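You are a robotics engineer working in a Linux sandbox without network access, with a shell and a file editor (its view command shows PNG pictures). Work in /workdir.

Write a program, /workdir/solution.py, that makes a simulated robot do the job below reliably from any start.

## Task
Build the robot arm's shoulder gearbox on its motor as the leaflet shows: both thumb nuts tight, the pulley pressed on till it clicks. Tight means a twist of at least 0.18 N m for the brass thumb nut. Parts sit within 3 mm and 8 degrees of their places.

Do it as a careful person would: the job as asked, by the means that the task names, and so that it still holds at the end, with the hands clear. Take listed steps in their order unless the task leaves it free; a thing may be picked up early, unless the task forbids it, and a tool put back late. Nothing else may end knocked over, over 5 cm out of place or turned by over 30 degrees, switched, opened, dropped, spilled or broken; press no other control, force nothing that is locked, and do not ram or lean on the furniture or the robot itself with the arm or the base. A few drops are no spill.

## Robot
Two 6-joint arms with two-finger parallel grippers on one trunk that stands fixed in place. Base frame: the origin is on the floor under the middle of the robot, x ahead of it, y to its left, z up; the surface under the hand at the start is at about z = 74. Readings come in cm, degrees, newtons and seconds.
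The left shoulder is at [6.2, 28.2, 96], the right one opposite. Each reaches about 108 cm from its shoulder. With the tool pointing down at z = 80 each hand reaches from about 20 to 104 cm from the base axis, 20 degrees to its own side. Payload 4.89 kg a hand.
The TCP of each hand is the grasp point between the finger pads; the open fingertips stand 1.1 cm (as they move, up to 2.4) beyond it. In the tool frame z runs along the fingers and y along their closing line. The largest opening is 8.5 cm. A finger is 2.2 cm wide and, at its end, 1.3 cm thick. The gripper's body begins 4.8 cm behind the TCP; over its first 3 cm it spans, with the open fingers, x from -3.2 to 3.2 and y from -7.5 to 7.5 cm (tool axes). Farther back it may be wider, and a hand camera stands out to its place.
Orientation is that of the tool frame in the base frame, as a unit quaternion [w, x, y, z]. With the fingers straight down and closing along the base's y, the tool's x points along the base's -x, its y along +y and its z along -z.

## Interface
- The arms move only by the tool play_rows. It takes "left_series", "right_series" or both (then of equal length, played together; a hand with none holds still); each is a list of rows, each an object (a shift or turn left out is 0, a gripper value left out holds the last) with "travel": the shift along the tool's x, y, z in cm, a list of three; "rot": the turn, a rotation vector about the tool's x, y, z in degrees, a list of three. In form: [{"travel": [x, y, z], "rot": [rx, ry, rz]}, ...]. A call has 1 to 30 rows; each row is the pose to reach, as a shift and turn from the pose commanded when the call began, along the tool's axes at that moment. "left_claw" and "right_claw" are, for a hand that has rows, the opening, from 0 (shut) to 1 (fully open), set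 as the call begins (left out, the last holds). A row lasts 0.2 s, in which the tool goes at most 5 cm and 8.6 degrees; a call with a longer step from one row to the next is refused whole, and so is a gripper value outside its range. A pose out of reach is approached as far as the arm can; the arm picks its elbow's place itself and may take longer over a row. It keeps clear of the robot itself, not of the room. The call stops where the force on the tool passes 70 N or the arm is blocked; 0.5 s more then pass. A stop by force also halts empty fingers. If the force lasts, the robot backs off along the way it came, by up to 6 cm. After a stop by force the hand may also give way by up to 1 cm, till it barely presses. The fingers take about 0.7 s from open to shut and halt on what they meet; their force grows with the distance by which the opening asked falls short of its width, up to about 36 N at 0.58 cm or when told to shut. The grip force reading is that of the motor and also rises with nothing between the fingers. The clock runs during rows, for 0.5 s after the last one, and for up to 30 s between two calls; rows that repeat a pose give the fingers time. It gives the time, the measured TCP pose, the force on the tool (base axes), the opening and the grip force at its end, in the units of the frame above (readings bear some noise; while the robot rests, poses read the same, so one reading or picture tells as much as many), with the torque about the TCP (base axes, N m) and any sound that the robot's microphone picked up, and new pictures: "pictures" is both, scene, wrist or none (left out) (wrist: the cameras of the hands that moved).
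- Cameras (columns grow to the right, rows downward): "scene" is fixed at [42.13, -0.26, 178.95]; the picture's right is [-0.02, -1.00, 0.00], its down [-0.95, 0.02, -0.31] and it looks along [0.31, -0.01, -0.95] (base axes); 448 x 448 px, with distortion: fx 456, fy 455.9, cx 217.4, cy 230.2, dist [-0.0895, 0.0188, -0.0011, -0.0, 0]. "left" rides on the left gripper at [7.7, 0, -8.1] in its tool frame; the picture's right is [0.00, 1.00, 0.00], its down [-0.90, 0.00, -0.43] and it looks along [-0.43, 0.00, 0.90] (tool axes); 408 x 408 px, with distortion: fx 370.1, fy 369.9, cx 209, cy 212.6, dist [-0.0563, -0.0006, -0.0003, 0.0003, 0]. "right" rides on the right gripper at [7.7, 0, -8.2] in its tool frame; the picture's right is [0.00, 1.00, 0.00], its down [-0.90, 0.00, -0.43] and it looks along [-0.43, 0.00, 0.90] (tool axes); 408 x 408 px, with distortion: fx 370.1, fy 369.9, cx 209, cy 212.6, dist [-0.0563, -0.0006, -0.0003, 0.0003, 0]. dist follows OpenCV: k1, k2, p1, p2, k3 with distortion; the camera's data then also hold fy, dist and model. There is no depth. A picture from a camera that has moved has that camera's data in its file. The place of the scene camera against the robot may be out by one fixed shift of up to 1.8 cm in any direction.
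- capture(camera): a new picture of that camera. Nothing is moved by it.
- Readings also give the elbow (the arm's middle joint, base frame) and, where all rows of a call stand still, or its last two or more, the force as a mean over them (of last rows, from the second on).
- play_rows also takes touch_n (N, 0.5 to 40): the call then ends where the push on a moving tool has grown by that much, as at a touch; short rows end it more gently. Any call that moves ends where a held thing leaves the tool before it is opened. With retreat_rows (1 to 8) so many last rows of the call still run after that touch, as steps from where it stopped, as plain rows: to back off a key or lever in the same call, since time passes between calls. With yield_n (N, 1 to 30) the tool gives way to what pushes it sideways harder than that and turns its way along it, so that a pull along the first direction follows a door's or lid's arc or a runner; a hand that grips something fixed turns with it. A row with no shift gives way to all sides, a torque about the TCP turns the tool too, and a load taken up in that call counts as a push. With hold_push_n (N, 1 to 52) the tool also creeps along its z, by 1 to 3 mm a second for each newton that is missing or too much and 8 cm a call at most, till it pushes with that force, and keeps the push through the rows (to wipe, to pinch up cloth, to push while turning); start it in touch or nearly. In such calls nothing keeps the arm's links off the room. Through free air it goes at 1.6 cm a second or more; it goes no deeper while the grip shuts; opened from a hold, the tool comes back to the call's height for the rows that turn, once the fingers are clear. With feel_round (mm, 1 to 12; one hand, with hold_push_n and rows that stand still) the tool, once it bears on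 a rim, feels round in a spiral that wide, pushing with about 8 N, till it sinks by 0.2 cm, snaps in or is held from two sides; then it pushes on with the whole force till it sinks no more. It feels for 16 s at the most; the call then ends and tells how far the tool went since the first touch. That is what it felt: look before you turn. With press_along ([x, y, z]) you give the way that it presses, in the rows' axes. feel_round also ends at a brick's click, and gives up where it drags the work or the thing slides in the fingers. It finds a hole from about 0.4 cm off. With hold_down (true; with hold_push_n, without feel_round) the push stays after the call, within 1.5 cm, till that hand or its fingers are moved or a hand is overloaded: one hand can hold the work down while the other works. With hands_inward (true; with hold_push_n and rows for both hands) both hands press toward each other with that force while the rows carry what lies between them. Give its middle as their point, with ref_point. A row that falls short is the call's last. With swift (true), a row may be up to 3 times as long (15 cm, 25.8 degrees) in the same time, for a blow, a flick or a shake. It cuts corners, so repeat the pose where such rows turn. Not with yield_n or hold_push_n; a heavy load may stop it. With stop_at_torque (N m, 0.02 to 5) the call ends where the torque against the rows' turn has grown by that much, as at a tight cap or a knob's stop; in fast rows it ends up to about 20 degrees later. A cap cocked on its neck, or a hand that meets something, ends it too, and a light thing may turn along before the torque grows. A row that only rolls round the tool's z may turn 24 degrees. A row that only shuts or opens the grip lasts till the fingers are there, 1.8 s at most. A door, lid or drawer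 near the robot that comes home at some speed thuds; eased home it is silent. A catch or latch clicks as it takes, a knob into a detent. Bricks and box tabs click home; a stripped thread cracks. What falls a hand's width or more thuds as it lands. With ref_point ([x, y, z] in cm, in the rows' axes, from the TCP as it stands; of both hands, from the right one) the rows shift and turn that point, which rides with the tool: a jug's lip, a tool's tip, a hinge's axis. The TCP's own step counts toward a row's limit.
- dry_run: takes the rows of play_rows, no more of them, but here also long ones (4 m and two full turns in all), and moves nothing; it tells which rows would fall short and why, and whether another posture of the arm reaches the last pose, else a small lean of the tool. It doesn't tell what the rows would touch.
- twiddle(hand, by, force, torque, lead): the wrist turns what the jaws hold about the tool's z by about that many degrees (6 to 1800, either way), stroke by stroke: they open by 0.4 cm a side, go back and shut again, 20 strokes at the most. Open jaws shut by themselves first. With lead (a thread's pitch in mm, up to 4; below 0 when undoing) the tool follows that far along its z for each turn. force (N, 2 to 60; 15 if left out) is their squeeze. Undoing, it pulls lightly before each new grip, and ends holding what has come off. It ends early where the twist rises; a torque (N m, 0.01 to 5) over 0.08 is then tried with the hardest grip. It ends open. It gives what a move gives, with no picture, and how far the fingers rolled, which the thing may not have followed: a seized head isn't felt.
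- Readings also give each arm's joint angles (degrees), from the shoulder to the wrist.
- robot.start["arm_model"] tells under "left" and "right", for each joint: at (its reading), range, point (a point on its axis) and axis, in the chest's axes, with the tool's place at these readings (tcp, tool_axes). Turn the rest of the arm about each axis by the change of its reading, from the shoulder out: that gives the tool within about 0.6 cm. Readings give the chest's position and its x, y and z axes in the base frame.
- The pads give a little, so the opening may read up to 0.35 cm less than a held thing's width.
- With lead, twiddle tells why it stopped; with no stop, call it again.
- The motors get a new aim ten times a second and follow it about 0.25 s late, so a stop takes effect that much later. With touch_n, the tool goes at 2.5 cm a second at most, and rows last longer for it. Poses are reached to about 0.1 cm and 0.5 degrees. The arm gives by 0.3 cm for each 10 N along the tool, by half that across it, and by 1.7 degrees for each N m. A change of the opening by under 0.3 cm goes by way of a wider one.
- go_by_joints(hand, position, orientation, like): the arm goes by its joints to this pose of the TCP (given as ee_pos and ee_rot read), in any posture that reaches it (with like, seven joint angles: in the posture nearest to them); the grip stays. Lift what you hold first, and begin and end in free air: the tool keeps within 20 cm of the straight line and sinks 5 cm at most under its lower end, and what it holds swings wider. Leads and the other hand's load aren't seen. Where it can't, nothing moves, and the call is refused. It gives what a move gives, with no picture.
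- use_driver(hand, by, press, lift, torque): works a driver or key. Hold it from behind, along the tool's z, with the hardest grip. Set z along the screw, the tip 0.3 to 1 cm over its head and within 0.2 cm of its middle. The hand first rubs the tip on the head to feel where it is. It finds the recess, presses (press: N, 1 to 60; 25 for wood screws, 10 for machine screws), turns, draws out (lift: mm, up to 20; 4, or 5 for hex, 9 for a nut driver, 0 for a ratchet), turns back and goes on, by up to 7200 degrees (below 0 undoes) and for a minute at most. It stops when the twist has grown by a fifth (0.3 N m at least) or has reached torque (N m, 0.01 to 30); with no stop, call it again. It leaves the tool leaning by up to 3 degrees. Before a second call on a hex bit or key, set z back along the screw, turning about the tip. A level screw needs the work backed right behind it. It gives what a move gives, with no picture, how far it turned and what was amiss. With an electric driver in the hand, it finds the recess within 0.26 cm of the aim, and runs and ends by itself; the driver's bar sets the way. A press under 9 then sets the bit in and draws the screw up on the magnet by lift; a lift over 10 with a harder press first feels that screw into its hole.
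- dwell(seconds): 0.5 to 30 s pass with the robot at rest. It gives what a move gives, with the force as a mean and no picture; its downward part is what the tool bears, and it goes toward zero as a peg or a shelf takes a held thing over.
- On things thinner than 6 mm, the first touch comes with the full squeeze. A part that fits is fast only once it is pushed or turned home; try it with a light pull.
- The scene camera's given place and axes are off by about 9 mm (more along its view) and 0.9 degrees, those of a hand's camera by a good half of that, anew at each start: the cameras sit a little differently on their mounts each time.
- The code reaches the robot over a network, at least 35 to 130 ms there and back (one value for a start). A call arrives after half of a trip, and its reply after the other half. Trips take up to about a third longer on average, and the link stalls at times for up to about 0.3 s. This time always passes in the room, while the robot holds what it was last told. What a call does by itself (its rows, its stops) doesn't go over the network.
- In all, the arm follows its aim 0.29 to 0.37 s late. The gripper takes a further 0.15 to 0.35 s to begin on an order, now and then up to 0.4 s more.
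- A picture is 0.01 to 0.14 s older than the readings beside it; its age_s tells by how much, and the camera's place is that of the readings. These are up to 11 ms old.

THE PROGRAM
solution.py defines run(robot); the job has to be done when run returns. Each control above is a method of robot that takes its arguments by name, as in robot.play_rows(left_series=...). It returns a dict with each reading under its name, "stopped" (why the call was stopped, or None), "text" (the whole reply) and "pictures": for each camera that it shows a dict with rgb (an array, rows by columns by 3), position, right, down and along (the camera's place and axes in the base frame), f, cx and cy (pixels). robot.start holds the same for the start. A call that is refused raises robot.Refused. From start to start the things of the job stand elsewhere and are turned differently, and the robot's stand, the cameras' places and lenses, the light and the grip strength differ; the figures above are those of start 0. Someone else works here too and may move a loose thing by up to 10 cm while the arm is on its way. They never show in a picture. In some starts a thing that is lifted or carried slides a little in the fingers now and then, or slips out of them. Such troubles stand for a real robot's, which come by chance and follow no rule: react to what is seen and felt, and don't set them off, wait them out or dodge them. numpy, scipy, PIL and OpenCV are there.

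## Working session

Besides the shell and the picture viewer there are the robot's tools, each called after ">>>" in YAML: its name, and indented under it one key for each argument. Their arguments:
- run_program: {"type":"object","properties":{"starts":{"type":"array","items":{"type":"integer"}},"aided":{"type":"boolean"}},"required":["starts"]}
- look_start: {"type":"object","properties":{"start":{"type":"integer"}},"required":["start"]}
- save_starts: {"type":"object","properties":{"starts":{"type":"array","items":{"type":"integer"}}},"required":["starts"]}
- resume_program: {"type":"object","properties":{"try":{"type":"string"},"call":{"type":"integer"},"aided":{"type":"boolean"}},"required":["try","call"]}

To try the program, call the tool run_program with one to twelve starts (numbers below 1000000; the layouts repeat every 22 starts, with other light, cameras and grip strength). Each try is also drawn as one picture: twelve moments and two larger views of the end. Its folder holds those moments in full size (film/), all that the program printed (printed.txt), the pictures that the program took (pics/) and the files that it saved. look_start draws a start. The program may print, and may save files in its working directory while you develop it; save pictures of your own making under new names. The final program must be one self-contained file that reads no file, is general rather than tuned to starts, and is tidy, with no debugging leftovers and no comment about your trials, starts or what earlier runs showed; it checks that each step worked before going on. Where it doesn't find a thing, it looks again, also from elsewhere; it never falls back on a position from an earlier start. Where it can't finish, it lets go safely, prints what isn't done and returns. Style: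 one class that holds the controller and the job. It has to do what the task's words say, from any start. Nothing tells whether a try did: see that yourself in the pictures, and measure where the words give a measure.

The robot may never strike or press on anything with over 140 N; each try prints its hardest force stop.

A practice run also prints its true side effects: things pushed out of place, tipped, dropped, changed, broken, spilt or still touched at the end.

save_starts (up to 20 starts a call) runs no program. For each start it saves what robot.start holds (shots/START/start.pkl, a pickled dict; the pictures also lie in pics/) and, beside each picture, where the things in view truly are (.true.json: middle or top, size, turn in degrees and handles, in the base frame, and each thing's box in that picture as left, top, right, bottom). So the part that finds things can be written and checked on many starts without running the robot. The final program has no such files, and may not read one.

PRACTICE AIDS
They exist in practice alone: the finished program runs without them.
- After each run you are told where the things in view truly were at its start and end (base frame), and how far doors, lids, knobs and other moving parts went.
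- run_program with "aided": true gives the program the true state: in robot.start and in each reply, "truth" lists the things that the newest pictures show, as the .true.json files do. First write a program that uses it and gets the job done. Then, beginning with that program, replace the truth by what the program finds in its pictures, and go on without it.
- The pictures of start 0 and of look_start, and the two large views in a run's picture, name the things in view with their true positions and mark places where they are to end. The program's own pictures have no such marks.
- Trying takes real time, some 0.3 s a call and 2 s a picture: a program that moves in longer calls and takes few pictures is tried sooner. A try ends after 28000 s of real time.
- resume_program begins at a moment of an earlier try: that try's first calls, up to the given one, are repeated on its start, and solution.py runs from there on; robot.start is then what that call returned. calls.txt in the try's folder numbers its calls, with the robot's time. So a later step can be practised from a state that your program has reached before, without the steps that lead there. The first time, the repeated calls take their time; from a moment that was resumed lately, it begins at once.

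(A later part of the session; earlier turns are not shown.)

```bash
cd /workdir/dev; cat e_job.py
```

```text
    # -------------------------------------------------------------- planning

    def obstacles(self, but=None):
        """Points on everything that a hand must keep clear of, and that it could not rise past."""
        return np.concatenate([self.fixtures, placed(UNDER_PLATE, self.motor)] + self.pieces(but))

    def room(self, hand, position, axes, boxes, points):
        """How far the hand and the wrist keep from the points and from the table."""
        joint, normal, _ = self.wrist(hand, position, axes)
        aside = normal * (WRIST_SIDE if hand == "left" else -WRIST_SIDE)
        housings = np.array([position - TOOL_LENGTH * axes[:, 2], joint, joint + aside / 2, joint + aside])
        lowest = position[2] + np.minimum(boxes[1:, 0] * axes[2], boxes[1:, 1] * axes[2]).sum(1).min()
        return min(clearance(points, position, axes, boxes), lowest - self.table_z - 0.5,
                   cdist(housings, points).min(initial=99.0) - WRIST_RADIUS,
                   housings[:, 2].min() - self.table_z - WRIST_RADIUS - 1.0)

    def best_pose(self, hands, poses, width, gap, points, rise=4.0):
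        """Of the hands and the poses in their reach, the choice that keeps farthest from the points, or None."""
        boxes, choices = hand_boxes(width + gap, width), []
        points = points[np.linalg.norm((points - poses[0][0])[:, :2], axis=1) < 45.0]
        for hand, (index, (position, axes)) in product(hands, enumerate(poses)):
            across = max(0.0, position[1] * (-1.0 if hand == "left" else 1.0))
            if across < 25.0 and self.reaches(hand, position, axes) and self.reaches(hand, position + rise * UP, axes):
                room = self.room(hand, position, axes, boxes, points)
                yaw, lean, _ = self.angles(hand, position, axes)
                cost = abs(yaw - self.bearing_of(hand, position)) / 600 + abs(lean) / 60 + across / 60 - min(room, 1.0)
                choices.append(Record(hand=hand, index=index, position=position, axes=axes, yaw=yaw, room=room,
                                      cost=cost + 0.1 * (hand != self.working), opening=width + gap))
        return min((choice for choice in choices if choice.room > 0.1), key=lambda choice: choice.cost, default=None)

    def plan_grip(self, part, fitters, ranks=None):
        """The best way to take a part, or None. A grip of rank 0 serves to fit the part or to tip it;
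        any other only to bring it to a better place."""
        spec = PARTS[part.kind]
        body, plate = placed(np.concatenate(spec.body), part), placed(UNDER_PLATE, self.motor)
        if body[:, 2].max() < self.motor.place[2] and any(covers(plate, point) for point in body):
            return None
        if spec.tilt:
            half = (spec.tilt - PARTS[spec.then].tilt) / 2
            ways = [(HANDS, spec, (half + 5.0, 5.0 - half), (spec.back,)), (HANDS, spec, (0.0,), (0.0,))]
        else:
            ways = [(fitters.hands, spec, leans, (0.0,)) for leans in ((fitters.lean,), LEANS[:3])]
        holds = [spec, BY_ITS_ENDS] if part.kind == "lying pin" else [spec]
        ways += [(HANDS, hold, leans, (0.0,)) for leans in ((0.0,), LEANS) for hold in holds]
        ways += [(HANDS, hold, LEANS, (hold.slack, -hold.slack)) for hold in holds]
        for rank, (hands, hold, leans, shifts) in enumerate(ways[:ranks]):
            sides = np.arange(0.0, 360.0, 10.0)
            if hold.across is not None:
                sides = part.yaw + hold.across - 90.0 + np.arange(0.0, 360.0, min(hold.period, 180) if rank else hold.period)
            poses = [grip_pose(hold, part.place + polar(shift, side), side + 180.0 * (lean < 0), lean)
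                     for lean, side, shift in product(leans, sides, shifts)]
            grip = self.best_pose(hands, poses, hold.width, 2.0 if hold is BY_ITS_ENDS else 1.0, self.obstacles(part))
            if grip:
                grip.part, grip.hold, grip.rank = part, hold, rank
                return grip
        return None

    def fitters(self, kind, seat):
        """The hands that can hold a part of the kind in its seat, and the lean that they need for it."""
        spec = PARTS[kind]
        for lean, rise in ((0.0, 7.0), (0.0, 1.0), (-10.0, 4.0), (-20.0, 4.0)):
            poses = [grip_pose(spec, seat, yaw, lean) for yaw in np.arange(0.0, 360.0, 10.0)]
            hands = [hand for hand in HANDS if self.best_pose([hand], poses, spec.width, 1.0, self.obstacles(), rise)]
            if hands:
                return Record(hands=hands, lean=lean)
        raise Unfinished(f"the seat of the {kind} is out of reach")

    def best_turn(self, place, yaws, rise):
        """Of these turns of the held part at the place, the one that leaves the hand the most room, or None."""
        poses = [self.holding(place, yaw) for yaw in yaws]
        choice = self.best_pose([self.held.hand], poses, self.held.width, 0.7, self.obstacles(), rise)
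        return choice and yaws[choice.index]

    def free_spot(self, fitters):
        """A place on the table, and a turn, at which the held part can be set down for the fitters."""
        kind, yaws = self.held.kind, np.arange(0.0, 360.0, 15.0)
        outline = np.concatenate([share * np.concatenate(PARTS[kind].body) for share in (1.0, 0.7, 0.35)])
        outlines = np.array([outline @ turn("z", yaw).T for yaw in yaws])
        others = cKDTree(self.obstacles()[:, :2])
        spots = self.table.grid[::10, ::10][self.table.inside[::10, ::10] > 4.0]
        room = others.query(spots[:, :2])[0] - PARTS[kind].radius
        spots = spots[np.argsort(0.03 * cdist(spots, [self.foot(), self.motor.place]).sum(1) - np.minimum(room, 5.0))]
        for ranks, lean in ((1, 0.0), (2, -20.0)):
            for spot in spots:
                if not any(self.reaches(hand, spot + 8.0 * UP, attitude(self.bearing_of(hand, spot), lean))
                           for hand in fitters.hands):
                    continue
                points = spot + outlines
                free = np.minimum(others.query(points[..., :2])[0], self.inside(points) - 1.0).min(1) > 1.0
                yaw = self.best_turn(spot, yaws[free], 4.0) if free.any() else None
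                if yaw is not None and self.plan_grip(Record(kind=kind, place=spot, yaw=yaw), fitters, ranks):
                    return spot, yaw
        raise Unfinished(f"there is no free spot for the {kind}")

    # -------------------------------------------------------------- handling

    def set_opening(self, hand, opening):
        self.play(hand, [self.aim[hand]], opening=opening)

    def reach_down(self, grip, above):
        """Comes down on a planned pose from this far above it. Tells how far over it a touch stopped the hand."""
        hand, start = grip.hand, grip.position + above * UP
        self.use(hand)
        self.travel(hand, np.r_[start[:2], max(start[2], self.aim[hand][0][2])], grip.axes,
                    self.cruise if grip.axes[2, 2] > -0.99 else 0.0, opening=grip.opening)
        self.set_opening(hand, grip.opening)
        self.move(hand, start, grip.axes, step=2.5)
        if (self.move(hand, grip.position + 0.4 * UP, grip.axes, step=0.5, touch_n=4.0)
                and self.creep(hand, grip.position, grip.axes)):
            return 0.0
        self.move(hand, self.aim[hand][0] + 0.2 * UP, grip.axes)
        return max(self.aim[hand][0][2] - grip.position[2], 0.1)

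    def pick(self, grip):
        """Takes a part that was just located. One that is to be tipped counts as its next kind from then on."""
        hand, part, spec = grip.hand, grip.part, PARTS[grip.part.kind]
        short = self.reach_down(grip, height_of(part.kind) - grip.hold.grip + (0.8 if part.exact else 2.0))
        if short < 1.5:
            self.set_opening(hand, 0.0)
        if abs(self.opening(hand) - grip.hold.width) > 0.4:
            self.set_opening(hand, grip.opening)
            self.setbacks.append(part.place)
            raise Mishap(f"the fingers missed the {part.kind}")
        tcp, axes = self.pose(hand)
        kind, foot, frame = part.kind, part.place, turn("z", part.yaw)
        if spec.tilt and grip.rank == 0:
            side = turn("z", np.degrees(np.arctan2(-axes[1, 2], -axes[0, 2])))
            kind, frame = spec.then, side @ turn("y", spec.tilt - PARTS[spec.then].tilt)
            foot = part.place + side @ spec.foot - frame @ PARTS[kind].foot
        self.held = Record(kind=kind, hand=hand, width=self.opening(hand), frame=axes.T @ frame,
                           offset=axes.T @ (foot - tcp) * [1.0, 0.0, 1.0],
                           ready=part.exact and not (short or spec.tilt or grip.rank))
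        if self.held.ready:
            self.held.as_taken = self.sight_held()
        self.forget(part)
        if not self.move(hand, self.aim[hand][0] + 2.0 * UP, step=0.5, touch_n=15.0):
            self.release()
            self.setbacks.append(part.place)
            raise Mishap(f"the {part.kind} is stuck")

    def drag(self, part):
        """Draws a part that can't be taken toward open space, with the shut fingertips on its top."""
        spec, points = PARTS[part.kind], self.obstacles(part)
        self.setbacks.append(part.place)
        body = placed(np.concatenate(spec.body), part)
        walls = cKDTree(points[points[:, 2] > part.place[2] + 0.3, :2])

        def space(shift):
            way = body + np.linspace(0.2, 1.0, 5)[:, None, None] * shift
            return np.log(np.clip(np.minimum(walls.query(way[..., :2])[0], self.inside(way)).min(1), 0.05, 3.0)).sum()

        top = body[body[:, 2] > body[:, 2].max() - 0.15].mean(0)
        poses = [grip_pose(Record(width=0.0, grip=-0.3), top + polar(shift, part.yaw), yaw, lean) for lean, yaw, shift
                 in product(LEANS, np.arange(0.0, 360.0, 30.0), (0.0, spec.slack, -spec.slack))]
        # A part that can roll is drawn mainly along its axis.
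        shifts = polar(1.0, np.arange(0.0, 360.0, 15.0)) * [4.0, 2.0 if spec.across == 90.0 else 4.0, 0.0]
        for shift in sorted(shifts @ turn("z", part.yaw).T, key=space, reverse=True)[:4]:
            touch = self.best_pose(HANDS, poses, 0.0, 0.0, np.r_[points, points - shift / 2, points - shift])
            if touch:
                self.reach_down(touch, 2.0)
                self.push(touch.hand, 3.0, 16, shift)
                self.move(touch.hand, self.aim[touch.hand][0] + 2.5 * UP, step=0.5)
                part.place = part.place + 0.7 * shift
                return
        raise Mishap(f"the {part.kind} can't be got at")

    def holding(self, place, yaw):
        """The tool's pose in which the held part stands upright at the place, turned by the yaw."""
        axes = turn("z", yaw) @ self.held.frame.T
        return place - axes @ self.held.offset, axes

    def foot(self):
        """Where the held part's foot is."""
        position, axes = self.pose(self.held.hand)
        return position + axes @ self.held.offset

    def sight_held(self):
        """What the camera sees of the held part, with its shift along the tool's axes from where it should be."""
        view = sort_colours(self.look(self.held.hand))
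        seen = sight(view, self.held.kind, self.foot(), 0.7)
        seen.shift = (seen.place - self.foot()) @ view.tool
        return seen

    def check_grip(self):
        """Looks whether the held part has slid in the fingers. Once in a step, that calls for a new grip;
        after that, the part is felt into its seat."""
        before, seen = self.held.as_taken, self.sight_held()
        plain = seen.score > 0.75 * before.score and min(seen.share, before.share) > 0.25
        if plain and np.linalg.norm(seen.shift - before.shift) > 0.25 and not self.slid:
            self.slid = True
            raise Mishap(f"the {self.held.kind} slid in the fingers")

    def release(self):
        """Lets the held part go and draws the fingers up past it."""
        held, self.held = self.held, None
        self.set_opening(held.hand, held.width + 0.7)
        rise = height_of(held.kind) - PARTS[held.kind].grip + 1.2
        self.move(held.hand, self.aim[held.hand][0] + rise * UP, step=0.8)

    def convey(self, place, yaw):
        """Brings the held part to the place, no higher than it and the hand need to pass over things."""
        held, hand = self.held, self.held.hand
        start, goal = self.aim[hand], self.holding(place, yaw)
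        body = held.offset + np.concatenate(PARTS[held.kind].body) @ held.frame.T
        points, boxes = self.obstacles(), hand_boxes(held.width)
        way, floors = [start] + self.line(hand, start, goal, CARRY_STEP), []
        for position, axes in way:
            part = position + body @ axes.T
            under = points[cKDTree(part[:, :2]).query(points[:, :2])[0] < 2.0, 2].max(initial=self.table_z)
            z = position[2] + under + 1.0 + PARTS[held.kind].slide - part[:, 2].min()
            while z < self.cruise and self.room(hand, np.r_[position[:2], z - 1.0], axes, boxes, points) < 0.5:
                z += 0.5
            floors.append(min(z, self.cruise))
        floors[0], floors[-1] = max(floors[0], start[0][2]), max(floors[-1], goal[0][2])
        track = [position[:2] for position, _ in way]
        heights = np.max(floors - 1.5 * np.maximum(cdist(track, track) - 1.0, 0.0), axis=1)
        way = [start] + [(np.r_[position[:2], z], axes) for (position, axes), z in zip(way, heights)] + [goal]
        self.play(hand, [pose for leg in zip(way, way[1:]) for pose in self.line(hand, *leg, 1.2 * CARRY_STEP)])

    def put_aside(self, fitters):
        """Sets the held part down on a free spot, by touch."""
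        held = self.held
        spot, yaw = self.free_spot(fitters)
        self.convey(spot + (2.0 + PARTS[held.kind].slide) * UP, yaw)
        if self.move(held.hand, *self.holding(spot + 0.9 * UP, yaw), step=0.3, touch_n=3.0):
            self.creep(held.hand, *self.holding(spot - 1.6 * UP, yaw), touch=3.0)
        self.parts.append(Record(kind=held.kind, place=np.r_[self.foot()[:2], self.table_z], yaw=yaw))
        self.release()

    def choose(self, kind, fitters):
        """The part of the kind to take next, and a grip for it if there is one. What lies on something goes first."""
        def preference(pair):
            part, grip = pair
            ease = (part.kind != kind, grip.rank, grip.cost) if grip else (2,)
            return (-round(part.place[2] - self.table_z), *ease)

        pairs = [(part, self.plan_grip(part, fitters)) for part in self.parts if family(part.kind) == kind]
        if not pairs:
            raise Mishap(f"no {kind} is to be found")
        return min(pairs, key=preference)

    def fetch(self, kind, fitters):
        """Takes a part of the kind upright with one of the fitters. Where it must, it first draws the part
        into the open, tips it, or brings it to them."""
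        for _ in range(12):
            part = self.locate(*self.choose(kind, fitters))
            if not part:
                self.take_stock()
                continue
            grip = self.plan_grip(part, fitters)
            if not grip or self.setbacks_at(part.place) % 3 == 2:
                self.drag(part)
                continue
            self.pick(grip)
            if self.held.ready:
                return
            self.put_aside(fitters)
        raise Mishap(f"no {kind} could be taken")

    def carry(self, place, yaw, above, period=10.0):
        """Brings the held part over its seat. Gives the turn that it then has."""
        hand = self.held.hand
        yaw = self.best_turn(place, yaw + np.arange(0.0, 360.0, period), 0.0)
        if yaw is None:
            raise Mishap(f"the hand has no room at the seat of the {self.held.kind}")
        self.convey(place + (above + 1.5) * UP, yaw)
        self.check_grip()
        self.creep(hand, *self.holding(place + above * UP, yaw))
        return yaw

    def push(self, hand, force, rows=3, shift=(0.0, 0.0, 0.0), **options):
        """Pushes straight down with this force, and meanwhile moves by the shift."""
        frame = self.aim[hand][1]
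        options[hand + "_series"] = [{"travel": (frame.T @ shift * (row + 1) / rows).tolist()} for row in range(rows)]
        self.call(self.robot.play_rows, hand, hold_push_n=force, press_along=(-frame[2]).tolist(), **options)

    def lower(self, place, yaw, slack=0.2, force=12.0):
        """Lowers the held part till its foot is within the slack of the place; on a rim it feels for the way in."""
        hand = self.held.hand
        for width in (2.0, 3.0, 4.0):
            self.creep(hand, *self.holding(place - 0.4 * UP, yaw), touch=min(force, 8.0))
            if self.foot()[2] - place[2] > slack:
                self.push(hand, force, feel_round=width)
            if self.foot()[2] - place[2] <= slack:
                return
            self.move(hand, *self.holding(np.r_[place[:2], self.foot()[2] + 0.4], yaw), step=0.3)
        raise Mishap(f"the {self.held.kind} did not go into its seat")

    def inspect(self, kind, seat):
        """Looks at a seat from above, from up to three sides. Gives the part as seen in it, or None."""
        hand = self.working
        position, heading = np.r_[seat[:2], self.motor.place[2] + SHAFT_TOP + 6.0], self.bearing_of(hand, seat)
        for yaw in (self.angles(hand, *self.aim[hand])[0], heading + 50.0, heading - 50.0):
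            self.travel(hand, position, attitude(yaw), position[2], opening=FULL_OPENING)
            seen = sight(sort_colours(self.look(hand)), kind, seat, 0.8)
            if seen.score > 0.7 * PARTS[kind].least and np.linalg.norm(seen.place - seat) < 0.25:
                return seen
        return None

    def withdraw(self):
        """After a mishap: feels whether the working hand still holds its part, draws it up, and parks the other."""
        hand, held, self.held = self.working, self.held, None
        if held and self.opening(hand) < 0.4:
            self.set_opening(hand, held.width)
        elif held and self.opening(hand) < held.width + 0.4:
            self.held, held.width = held, self.opening(hand)
        position = self.aim[hand][0]
        self.move(hand, position + 2.0 * UP, step=0.5)
        if not self.held:
            self.move(hand, np.r_[position[:2], max(position[2] + 2.0, self.cruise)])
        self.use(hand)

    def recover(self, kind, seat, fitters):
        """Makes ready for another try: sets down what the hand still holds, or else looks over the table again.
        Gives the part if it has dropped into its seat and needs no fastening."""
        self.withdraw()
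        if self.held:
            self.put_aside(fitters)
            return None
        seen = kind not in ("nut", "pulley") and self.inspect(kind, seat)
        if not seen:
            self.take_stock()
        return seen

    # ------------------------------------------------------------------- job

    def fit(self, kind, seat, insert):
        """One step of the leaflet: fetches a part, lets insert put it into its seat, and checks it there."""
        fitters, trouble = self.fitters(kind, self.last_hold(kind, seat)), None
        self.slid = False
        for _ in range(10):
            try:
                seen = trouble and self.recover(kind, seat, fitters)
                if not seen:
                    self.fetch(kind, fitters)
                    insert(seat)
                    self.release()
                    seen = self.inspect(kind, seat)
                if not seen:
                    raise Mishap(f"the {kind} is not seen in its seat")
                self.fitted.append(Record(kind=kind, place=seat, yaw=seen.yaw))
                return
            except Mishap as mishap:
                print(f"Trouble: {mishap}.")
                trouble = mishap
        raise Unfinished(str(trouble))

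    def last_hold(self, kind, seat):
        """The lowest place of a part at which the fingers still have room: the cover's boss stops them short."""
        return seat + 0.6 * UP * (kind == "bearing" and seat[2] > self.motor.place[2] + COVER_TOP)

    def insert_cam_bearing(self, seat):
        """The bearing goes over the motor's shaft first, and then aside onto the cam."""
        between = (seat + self.motor.place) / 2
        yaw = self.carry(between, 0.0, CAM_TIP + 0.3)
        self.creep(self.held.hand, *self.holding(between + (CAM_TIP - 0.4) * UP, yaw))
        self.lower(seat, yaw)

    def insert_disc(self, seat):
        self.lower(seat, self.carry(seat, self.motor.yaw + 30.0, CAM_TIP + 0.3, 60.0))

    def insert_pin(self, seat):
        self.lower(seat, self.carry(seat, 0.0, 2.5))

    def insert_rotor(self, seat):
        """The rotor's drive pins go into the holes of the disc."""
        self.show_rotor()
        disc = next(part for part in self.fitted if part.kind == "disc")
        self.lower(seat, self.carry(seat, disc.yaw, 2.3, 60.0))

    def show_rotor(self):
        """Holds the rotor up to the other hand's camera, to learn how its drive pins are turned."""
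        hand = self.held.hand
        other, side = ("right", 1.0) if hand == "left" else ("left", -1.0)
        place = np.array([self.shoulder[hand][0] + 64.0, 10.0 * side, self.table_z + 23.0])
        relative = self.angles(hand, *self.holding(place, 0.0))[0]
        self.convey(place, -relative)
        position, axes = self.facing(other, place + 0.5 * UP, 19.0, 55.0 * side, -85.0)
        self.move(other, position - 8.0 * axes[:, 2] + 3.0 * UP, axes, opening=FULL_OPENING)
        self.move(other, position, axes)
        best = 0.0
        for extra in (0.0, 10.0, -10.0):
            self.move(hand, *self.holding(place, extra - relative))
            yaw, lead = find_drive_pins(self.look(other), self.foot())
            if lead > best:
                best, frame = lead, self.pose(hand)[1].T @ turn("z", yaw)
            if best > 1.08:
                break
        self.held.frame = frame
        self.move(other, position - 8.0 * axes[:, 2] + 3.0 * UP, axes)
        self.park(other)
        if best < 1.06:
            raise Mishap("the rotor's drive pins are not where they should be")

    def insert_cover(self, seat):
        self.lower(seat, self.carry(seat, self.motor.yaw, SHAFT_TOP - STANDOFF_TOP + 0.4, 180.0))

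    def insert_nut(self, seat):
        """Sets the nut on its thread and turns it down till it is tight on the cover."""
        hand, left = self.held.hand, THREAD_LENGTH
        self.lower(seat + left * UP, self.carry(seat, 0.0, STUD_TOP - COVER_TOP + 0.4), 0.25, 6.0)
        for _ in range(6):
            self.call(self.robot.twiddle, hand, hand=hand, by=1440, lead=10 * THREAD_PITCH, torque=NUT_TORQUE)
            left -= self.now["fingers rolled"] / 360 * THREAD_PITCH
            if "torque asked for" in self.now["text"] and left < 0.25:
                return
            upright = attitude(self.angles(hand, *self.aim[hand])[0])
            self.creep(hand, seat + (max(left, 0.0) + self.held.offset[2]) * UP, upright)
        raise Mishap("the nut could not be tightened")

    def insert_top_bearing(self, seat):
        """The bearing goes down the rotor's shaft till the fingers meet the cover's boss, which is all but home."""
        yaw = self.carry(self.last_hold("bearing", seat), 0.0, SHAFT_TOP - BEARING_FOOT - 0.2)
        self.lower(self.on_motor(z=BOSS_TOP - PARTS["bearing"].grip), yaw)

    def insert_pulley(self, seat):
        """Presses the pulley onto the rotor's shaft till it clicks."""
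        yaw = self.carry(seat, self.motor.yaw, SHAFT_TOP - PULLEY_FOOT + 0.4, 60.0)
        self.clicked = False
        self.lower(seat, yaw, 0.9, 8.0)
        for force in (12.0, 18.0, 24.0):
            self.push(self.held.hand, force, 6)
            if self.clicked:
                return
        raise Mishap("the pulley did not click")

    def build(self):
        """The steps of the leaflet, in their order."""
        self.calibrate(self.find_motor())
        self.take_stock()
        cam = self.on_motor(CAM_OFFSET)
        self.fit("bearing", cam, self.insert_cam_bearing)
        self.fit("disc", cam, self.insert_disc)
        disc = self.fitted[-1]
        for hole in (0, 3, 4, 1, 2, 5, 6):
            self.fit("pin", self.on_motor(RING_RADIUS, hole * 360 / 7, PIN_FOOT), self.insert_pin)
        disc.yaw = (self.inspect("disc", cam) or disc).yaw
        self.fit("rotor", self.on_motor(z=ROTOR_FOOT), self.insert_rotor)
        self.fit("cover", self.on_motor(z=STANDOFF_TOP), self.insert_cover)
        for angle in (0.0, 180.0):
            self.fit("nut", self.on_motor(STUD_RADIUS, angle, COVER_TOP), self.insert_nut)
        self.fit("bearing", self.on_motor(z=BEARING_FOOT), self.insert_top_bearing)
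        self.fit("pulley", self.on_motor(z=PULLEY_FOOT), self.insert_pulley)

    def give_up(self, trouble):
        """Tells what isn't done, and sets down what the hand still holds."""
        done = [part.kind for part in self.fitted]
        left = [f"{count - done.count(kind)} x {kind}" for kind, count in NEEDED.items() if done.count(kind) < count]
        print(f"The gearbox is not finished, because {trouble}. Not fitted: {', '.join(left)}.")
        self.withdraw()
        if self.held:
            self.put_aside(Record(hands=HANDS, lean=0.0))

    def run(self):
        """Does the job, or as much of it as it can, and takes the hands clear."""
        try:
            try:
                self.build()
                print("The gearbox is built: both nuts are tight and the pulley has clicked.")
            except (Unfinished, Mishap) as trouble:
                self.give_up(trouble)
            for hand in HANDS:
                self.park(hand)
        except (Unfinished, Mishap) as trouble:
            print(f"The hands could not be taken clear, because {trouble}.")


def run(robot):
    GearboxJob(robot).run()
```

```bash
cd /workdir/dev; cat harness.py x9.py x11.py build.sh digest.py det.py drops.py t25.py edit.py
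```

```text
import pickle, time, builtins, traceback, os, copy
class Spy:
    def __init__(s, robot, n=0):
        s.r=robot; s.start=robot.start; s.n=n; s.Refused=robot.Refused; s.verbose=False
    def __getattr__(s, name):
        f=getattr(s.r,name)
        def call(**k):
            r=f(**k); s.n+=1
            odd={a:b for a,b in k.items() if not a.endswith('_series') and a not in ('pictures','press_along')}
            h='left' if 'left_series' in k or k.get('hand')=='left' else 'right'
            t=r.get('text','')
            if s.verbose or r.get('stopped') or name!='play_rows' or 'hold_push_n' in k or any(w in t for w in ('heard','short')):
                extra=[l for l in t.split('\n') if not l.split(':')[0].strip().startswith(('time','left_','right_','chest','left joints','right joints'))]
                print('   #%d t=%.1f %s %s %s pos=%s F=%s w=%s |'%(s.n,r.get('time',0),name,h[0],odd,r.get(h+'_ee_pos'),r.get(h+'_force'),r.get(h+'_grip_width')),' '.join(extra).replace('the force on the tool changed by as much as was asked; the commanded pose now lies on the row\'s line, as far along as the tool got','TOUCH')[:500])
            return r
        return call
def setup(robot):
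    out=open('out.txt','w')
    def pr(*a):
        builtins.print(*[round(float(x),2) if isinstance(x,(float,np.floating)) else x for x in a],file=out,flush=True)
        if isinstance(a[0],str) and a[0].startswith(('The ','Trouble')): builtins.print(*a)
    globals()['print']=pr
    np.set_printoptions(precision=2,suppress=True,linewidth=200)
    j=GearboxJob(Spy(robot)); look=j.look; log=open('views.pkl','wb')
    def look2(h):
        v=look(h); c=copy.copy(v); c.n=j.robot.n; c.rgb=v.rgb.astype(np.uint8); c.clear=None
        c.state=copy.deepcopy(dict(motor=j.motor,mount=j.mount,held=j.held,foot=j.foot() if j.held else None,parts=j.parts,fitted=j.fitted,block=j.block))
        pickle.dump(c,log); log.flush(); return v
    j.look=look2
    G=globals(); s0=G['sight']; d0=G['find_drive_pins']
    def sight2(view,kind,place,reach):
        s=s0(view,kind,place,reach); print({1.5:'locate',0.7:'in hand',0.8:'inspect'}.get(reach,'sight'),j.robot.n,kind,place,s.place-place,s.yaw,s.score,s.share); return s
    def d2(*a):
        r=d0(*a); print('drive pins',j.robot.n,*r); return r
    G['sight']=sight2; G['find_drive_pins']=d2
    def wrap_(name,before=None,after=None):
        f=getattr(j,name)
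        def g(*a,**k):
            if before: before(*a,**k)
            r=f(*a,**k)
            if after: after(r,*a,**k)
            return r
        setattr(j,name,g)
    wrap_('calibrate',after=lambda r,*a: print('motor',j.motor.place,j.motor.yaw))
    wrap_('survey',after=lambda r,sh: print('survey',j.robot.n,sh,j.missing(),len(j.parts),[(p.kind,p.place[:2].round(1).tolist(),round(float(p.score),2)) for p in r if not any(p is q for q in j.parts)]))
    wrap_('take_stock',after=lambda r: print('stock',j.robot.n,j.missing(),[(p.kind,p.place[:2].round(1).tolist()) for p in j.parts]))
    wrap_('pick',before=lambda g: print('pick',j.robot.n,j.now['time'],g.part.kind,g.part.place,g.hand,g.rank,j.angles(g.hand,g.position,g.axes),g.room),after=lambda r,g: print('gripped',j.robot.n,j.held.width,j.held.offset))
    wrap_('lower',after=lambda r,p,*a: print('lowered',j.robot.n,j.held.kind,j.foot()-p,j.force(j.held.hand),j.angles(j.held.hand,*j.pose(j.held.hand))))
    wrap_('release',before=lambda: print('release',j.robot.n,j.held.kind,j.foot()))
    wrap_('fit',after=lambda r,k,*a: print('FITTED',k,len(j.fitted),j.now['time']))
    return j
def run(robot):
    j=setup(robot)
    try: experiment(j)
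    except Exception: print(traceback.format_exc())
def experiment(j):
    j.run()
    print('DONE',j.now['time'],j.robot.n)
NAMES={'bearing':'bearing','disc':'disc','pin':'pin','rotor':'rotor','cover':'cover','nut':'nut','pulley':'pulley'}
def true_things(j):
    r=j.robot.r.capture(camera='scene'); j.robot.n+=1
    t=r['truth']
    return t['things'] if isinstance(t,dict) else t
def experiment(j):
    rng=np.random.default_rng(int(abs(j.now['left_ee_pos'][0]*1000+j.now['right_ee_pos'][2]*77)))
    play=j.play
    def play2(hand,poses,*a,**k):
        o=j.aim[hand][0]; r=play(hand,poses,*a,**k); d=poses[-1][0]-o
        if j.held and np.linalg.norm(d)>5: print('drift',len(poses),d,j.pose(hand)[0]-poses[-1][0],j.force(hand))
        return r
    j.play=play2
    j.calibrate(j.find_motor()); j.take_stock()
    seats={'bearing':(j.on_motor(CAM_OFFSET),2.2),'disc':(j.on_motor(CAM_OFFSET),2.2),'rotor':(j.on_motor(z=ROTOR_FOOT),2.3),'cover':(j.on_motor(z=STANDOFF_TOP),4.0),'pulley':(j.on_motor(z=PULLEY_FOOT),1.6)}
    kinds=list(rng.permutation(['rotor','nut','bearing','pulley','pin','pin','nut',rng.choice(['cover','disc'])]))[:6]
    dropped=[]; log=open('drops.pkl','wb')
    for kind in kinds:
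        try:
            seat,above=seats.get(kind) or ((j.on_motor(RING_RADIUS,rng.integers(7)*360/7,PIN_FOOT),2.5) if kind=='pin' else (j.on_motor(STUD_RADIUS,rng.integers(2)*180,COVER_TOP),1.7))
            fitters=j.fitters(kind,seat); j.fetch(kind,fitters); hand=j.held.hand; w=j.held.width
            mode='tilt' if kind in ('nut','bearing','pulley','rotor') and rng.random()<0.45 else 'way'
            if mode=='way':
                yaw=j.best_turn(seat,np.arange(0,360,10.),0.0) or 0.0
                got=[]; j.play=lambda h,p,*a,**k: got.extend(p)
                j.convey(seat+(above+1.5)*UP,yaw); j.play=play2
                left=rng.uniform(1.0,11.0); k=next(i for i,(p,r) in enumerate(got) if np.linalg.norm((p-got[-1][0])[:2])<left)
                j.play(hand,got[:max(k,1)]); foot=j.foot(); j.held=None
                try: j.play(hand,[got[max(k,1)-1]]*3,opening=w+1.5)
                except Mishap as m: print('x',m)
            else:
                spot,yaw=j.free_spot(fitters); j.convey(spot+5*UP,yaw)
                p,r=j.aim[hand]; head=j.bearing_of(hand,p); y0=j.angles(hand,p,r)[0]
                lean=-65.0 if abs(wrap(y0-head))<90 else 65.0
                ax=attitude(y0,lean); pos=spot+5.5*UP-ax@j.held.offset
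                while j.room(hand,pos,ax,hand_boxes(w+1.5),j.obstacles())<0.5 and pos[2]<95: pos=pos+0.5*UP
                j.move(hand,np.r_[p[:2],max(p[2],pos[2])+2],r,step=2); j.move(hand,pos+2*UP,ax,step=2); j.move(hand,pos,ax,step=2)
                foot=j.foot(); j.held=None; j.set_opening(hand,w+1.5)
        except Mishap as m:
            print('x',m); j.play=play2; mode='slip'; foot=j.pose(j.working)[0]
            if j.held and j.opening(j.held.hand)>0.5: j.set_opening(j.held.hand,j.held.width+1.5)
            j.held=None
        except Unfinished as m:
            print('x',m); break
        for _ in range(2):
            try: j.withdraw(); break
            except Mishap as m: print('x',m)
        for h in HANDS: j.park(h)
        T=true_things(j); known=[p.place for p in j.parts+dropped]
        new=[t for t in T if kind in t['name'] and all(np.linalg.norm((np.array(t['centre'])-k)[:2])>0.8 for k in known)]
        print('DROP',kind,mode,'from',foot-j.motor.place,'->',[(np.array(t['centre'])-j.motor.place,t.get('size'),{a:b for a,b in t.items() if a not in ('name','centre','size','box')}) for t in new])
        first=j.robot.n
        if new:
            c=np.array(new[0]['centre']); dropped.append(Record(place=c))
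            j.look_round(c+np.r_[rng.normal(0,0.3,2),0],27.0)
            j.fixtures=np.r_[j.fixtures,c+column(0,1.5,-0.5,2.5)]
        else:
            j.look_round(j.on_motor(z=-4.0),33.0)
        pickle.dump(dict(kind=kind,mode=mode,foot=foot,new=new,T=T,first=first,last=j.robot.n),log); log.flush()
    first=j.robot.n; j.look_round(j.on_motor(z=-4.0),33.0); mid=j.robot.n
    j.survey(0.0)
    for h in HANDS: j.park(h)
    pickle.dump(dict(kind='end',T=true_things(j),first=first,last=mid),log); log.flush()
    print('DONE',j.now['time'],j.robot.n)
#!/bin/bash
cd /workdir/dev; cat a_head.py b_parts.py c_class.py d_stock.py e_job.py harness.py $1 > ../solution.py; python -m py_compile ../solution.py && echo built
import sys,re,glob
for f in sorted(glob.glob(sys.argv[1]+'/out.txt'),key=lambda f:int(f.split('start')[1].split('/')[0])):
    print('=====',f)
    for l in open(f):
        l=re.sub(r'\s{2,}',' ',l.rstrip()).replace('the commanded pose is now the measured one','').replace('play_rows ','')
        if len(sys.argv)<3:
            if l.startswith(('locate','gripped','in hand','inspect','release','lowered','drive','motor','pick','FITTED')): continue
            if l.startswith(' #') and (l.endswith(('TOUCH','|')) or 'fingers rolled' in l): continue
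        if l.startswith('stock'): l=l[:l.index('[')]+str(l.count('(\''))+(' lying' if 'lying' in l else '')
        print(l[:330])
exec(''.join(open(f).read() for f in ('a_head.py','b_parts.py','c_class.py','d_stock.py','e_job.py')))
from truth import *; import glob,time,sys,re,builtins
from mont import mont
np.set_printoptions(precision=2,suppress=True,linewidth=200)
def prep(v):
    v.rgb=v.rgb.astype(np.float32); GearboxJob.place_camera(v,v.state['mount'][v.hand]); GearboxJob.mask_fingers(v); return sort_colours(v)
def surveys(folder):
    """groups of 8 survey views"""
    V=views(folder); out=[]; i=0
    d=[np.linalg.norm(GearboxJob and (v.position[2]-74)/v.axes[2,2]) for v in V]
    while i+8<=len(V):
        if i>=18 and all(34<x<38.5 for x in d[i:i+8]) and len({v.hand for v in V[i:i+4]})==1: out.append(V[i:i+8]); i+=8
        else: i+=1
    return out
def job_for(folder,v):
    st=int(folder.split('start')[1].split('/')[0])
    class R: start=pickle.load(open(f'/workdir/shots/{st%22}/start.pkl','rb'))
    j=GearboxJob(R); S=v.state; j.motor=S['motor']; j.mount=S['mount']; j.fitted=S['fitted']; j.block=S['block']; j.table_z=j.motor.place[2]-PLATE_HEIGHT
    return st,j
def crop(v,p,r=45):
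    x,y=project(v,p).astype(int)
    if not (0<x<408 and 0<y<408): return None
    return np.pad(v.rgb.astype(np.uint8),((r,r),(r,r),(0,0)))[y:y+2*r,x:x+2*r,::-1]
exec(open('det.py').read())
def drops(pattern='../runs/024_start*'):
    for folder in sorted(glob.glob(pattern)):
        V=views(folder); f=open(folder+'/drops.pkl','rb')
        while True:
            try: d=pickle.load(f)
            except EOFError: break
            d['views']=[v for v in V if d['first']<v.n<=d['last']]; d['folder']=folder; d['st']=int(folder.split('start')[1]); yield d
exec(open('t17.py').read().split('def one')[0])
def one(folder):
    j=job(folder); L=[]; D=list(drops(folder)); e=D[-1]
    if e['kind']!='end': return L
    M=[prep(v) for v in e['views']]; S=[prep(v) for v in surveys(folder)[-1]]
    j.look_round=lambda *a: M
    allp=[p for p in map(true_part,e['T']) if p]
    # poses of tipped parts as found by examine
    for d in D[:-1]:
        if d['new'] and d['new'][0]['centre'][2]>70 and 45<(d['new'][0].get('tilt') or 0)<135:
            c=np.array(d['new'][0]['centre']); p=min(allp,key=lambda p:np.linalg.norm(p.true-c))
            j.parts=[q for q in allp if q is not p]; j.look_round=lambda *a: [prep(v) for v in d['views']]; b=j.examine(p)
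            if b: p.kind,p.place,p.yaw=b.kind,b.place,b.yaw
    j.look_round=lambda *a: M
    for d in D[:-1]:
        if not d['new'] or d['new'][0]['centre'][2]<70: continue
        t=d['new'][0]; c=np.array(t['centre']); t0=time.time()
        p=min(allp,key=lambda p:np.linalg.norm(p.true-c)); c=p.true
        j.parts=[q for q in allp if q is not p]; j.missing=lambda: {d['kind']}
        F=j.search_all(S)
        L.append(' '.join(map(str,(d['kind'],d['st'],'tilt',t['tilt'],'z',round(c[2]-74,1),'|',[(f.kind.split()[0],round(float(f.score),2),round(float(np.linalg.norm(middle(f)-c)),1)) for f in F],round(time.time()-t0,1)))))
    return L
if __name__=='__main__':
    print('\n'.join(sorted(sum(Pool(2).map(one,sorted(glob.glob('../runs/024_start*'))),[]))))
def sub(f,a,b,n=1):
    s=open(f).read(); assert s.count(a)>=1,(f,a); assert n!=1 or s.count(a)==1,(f,a,s.count(a)); open(f,'w').write(s.replace(a,b))
def between(f,a,b,new):
    s=open(f).read(); i=s.index(a); k=s.index(b,i) if b else len(s); open(f,'w').write(s[:i]+new+s[k:])
```

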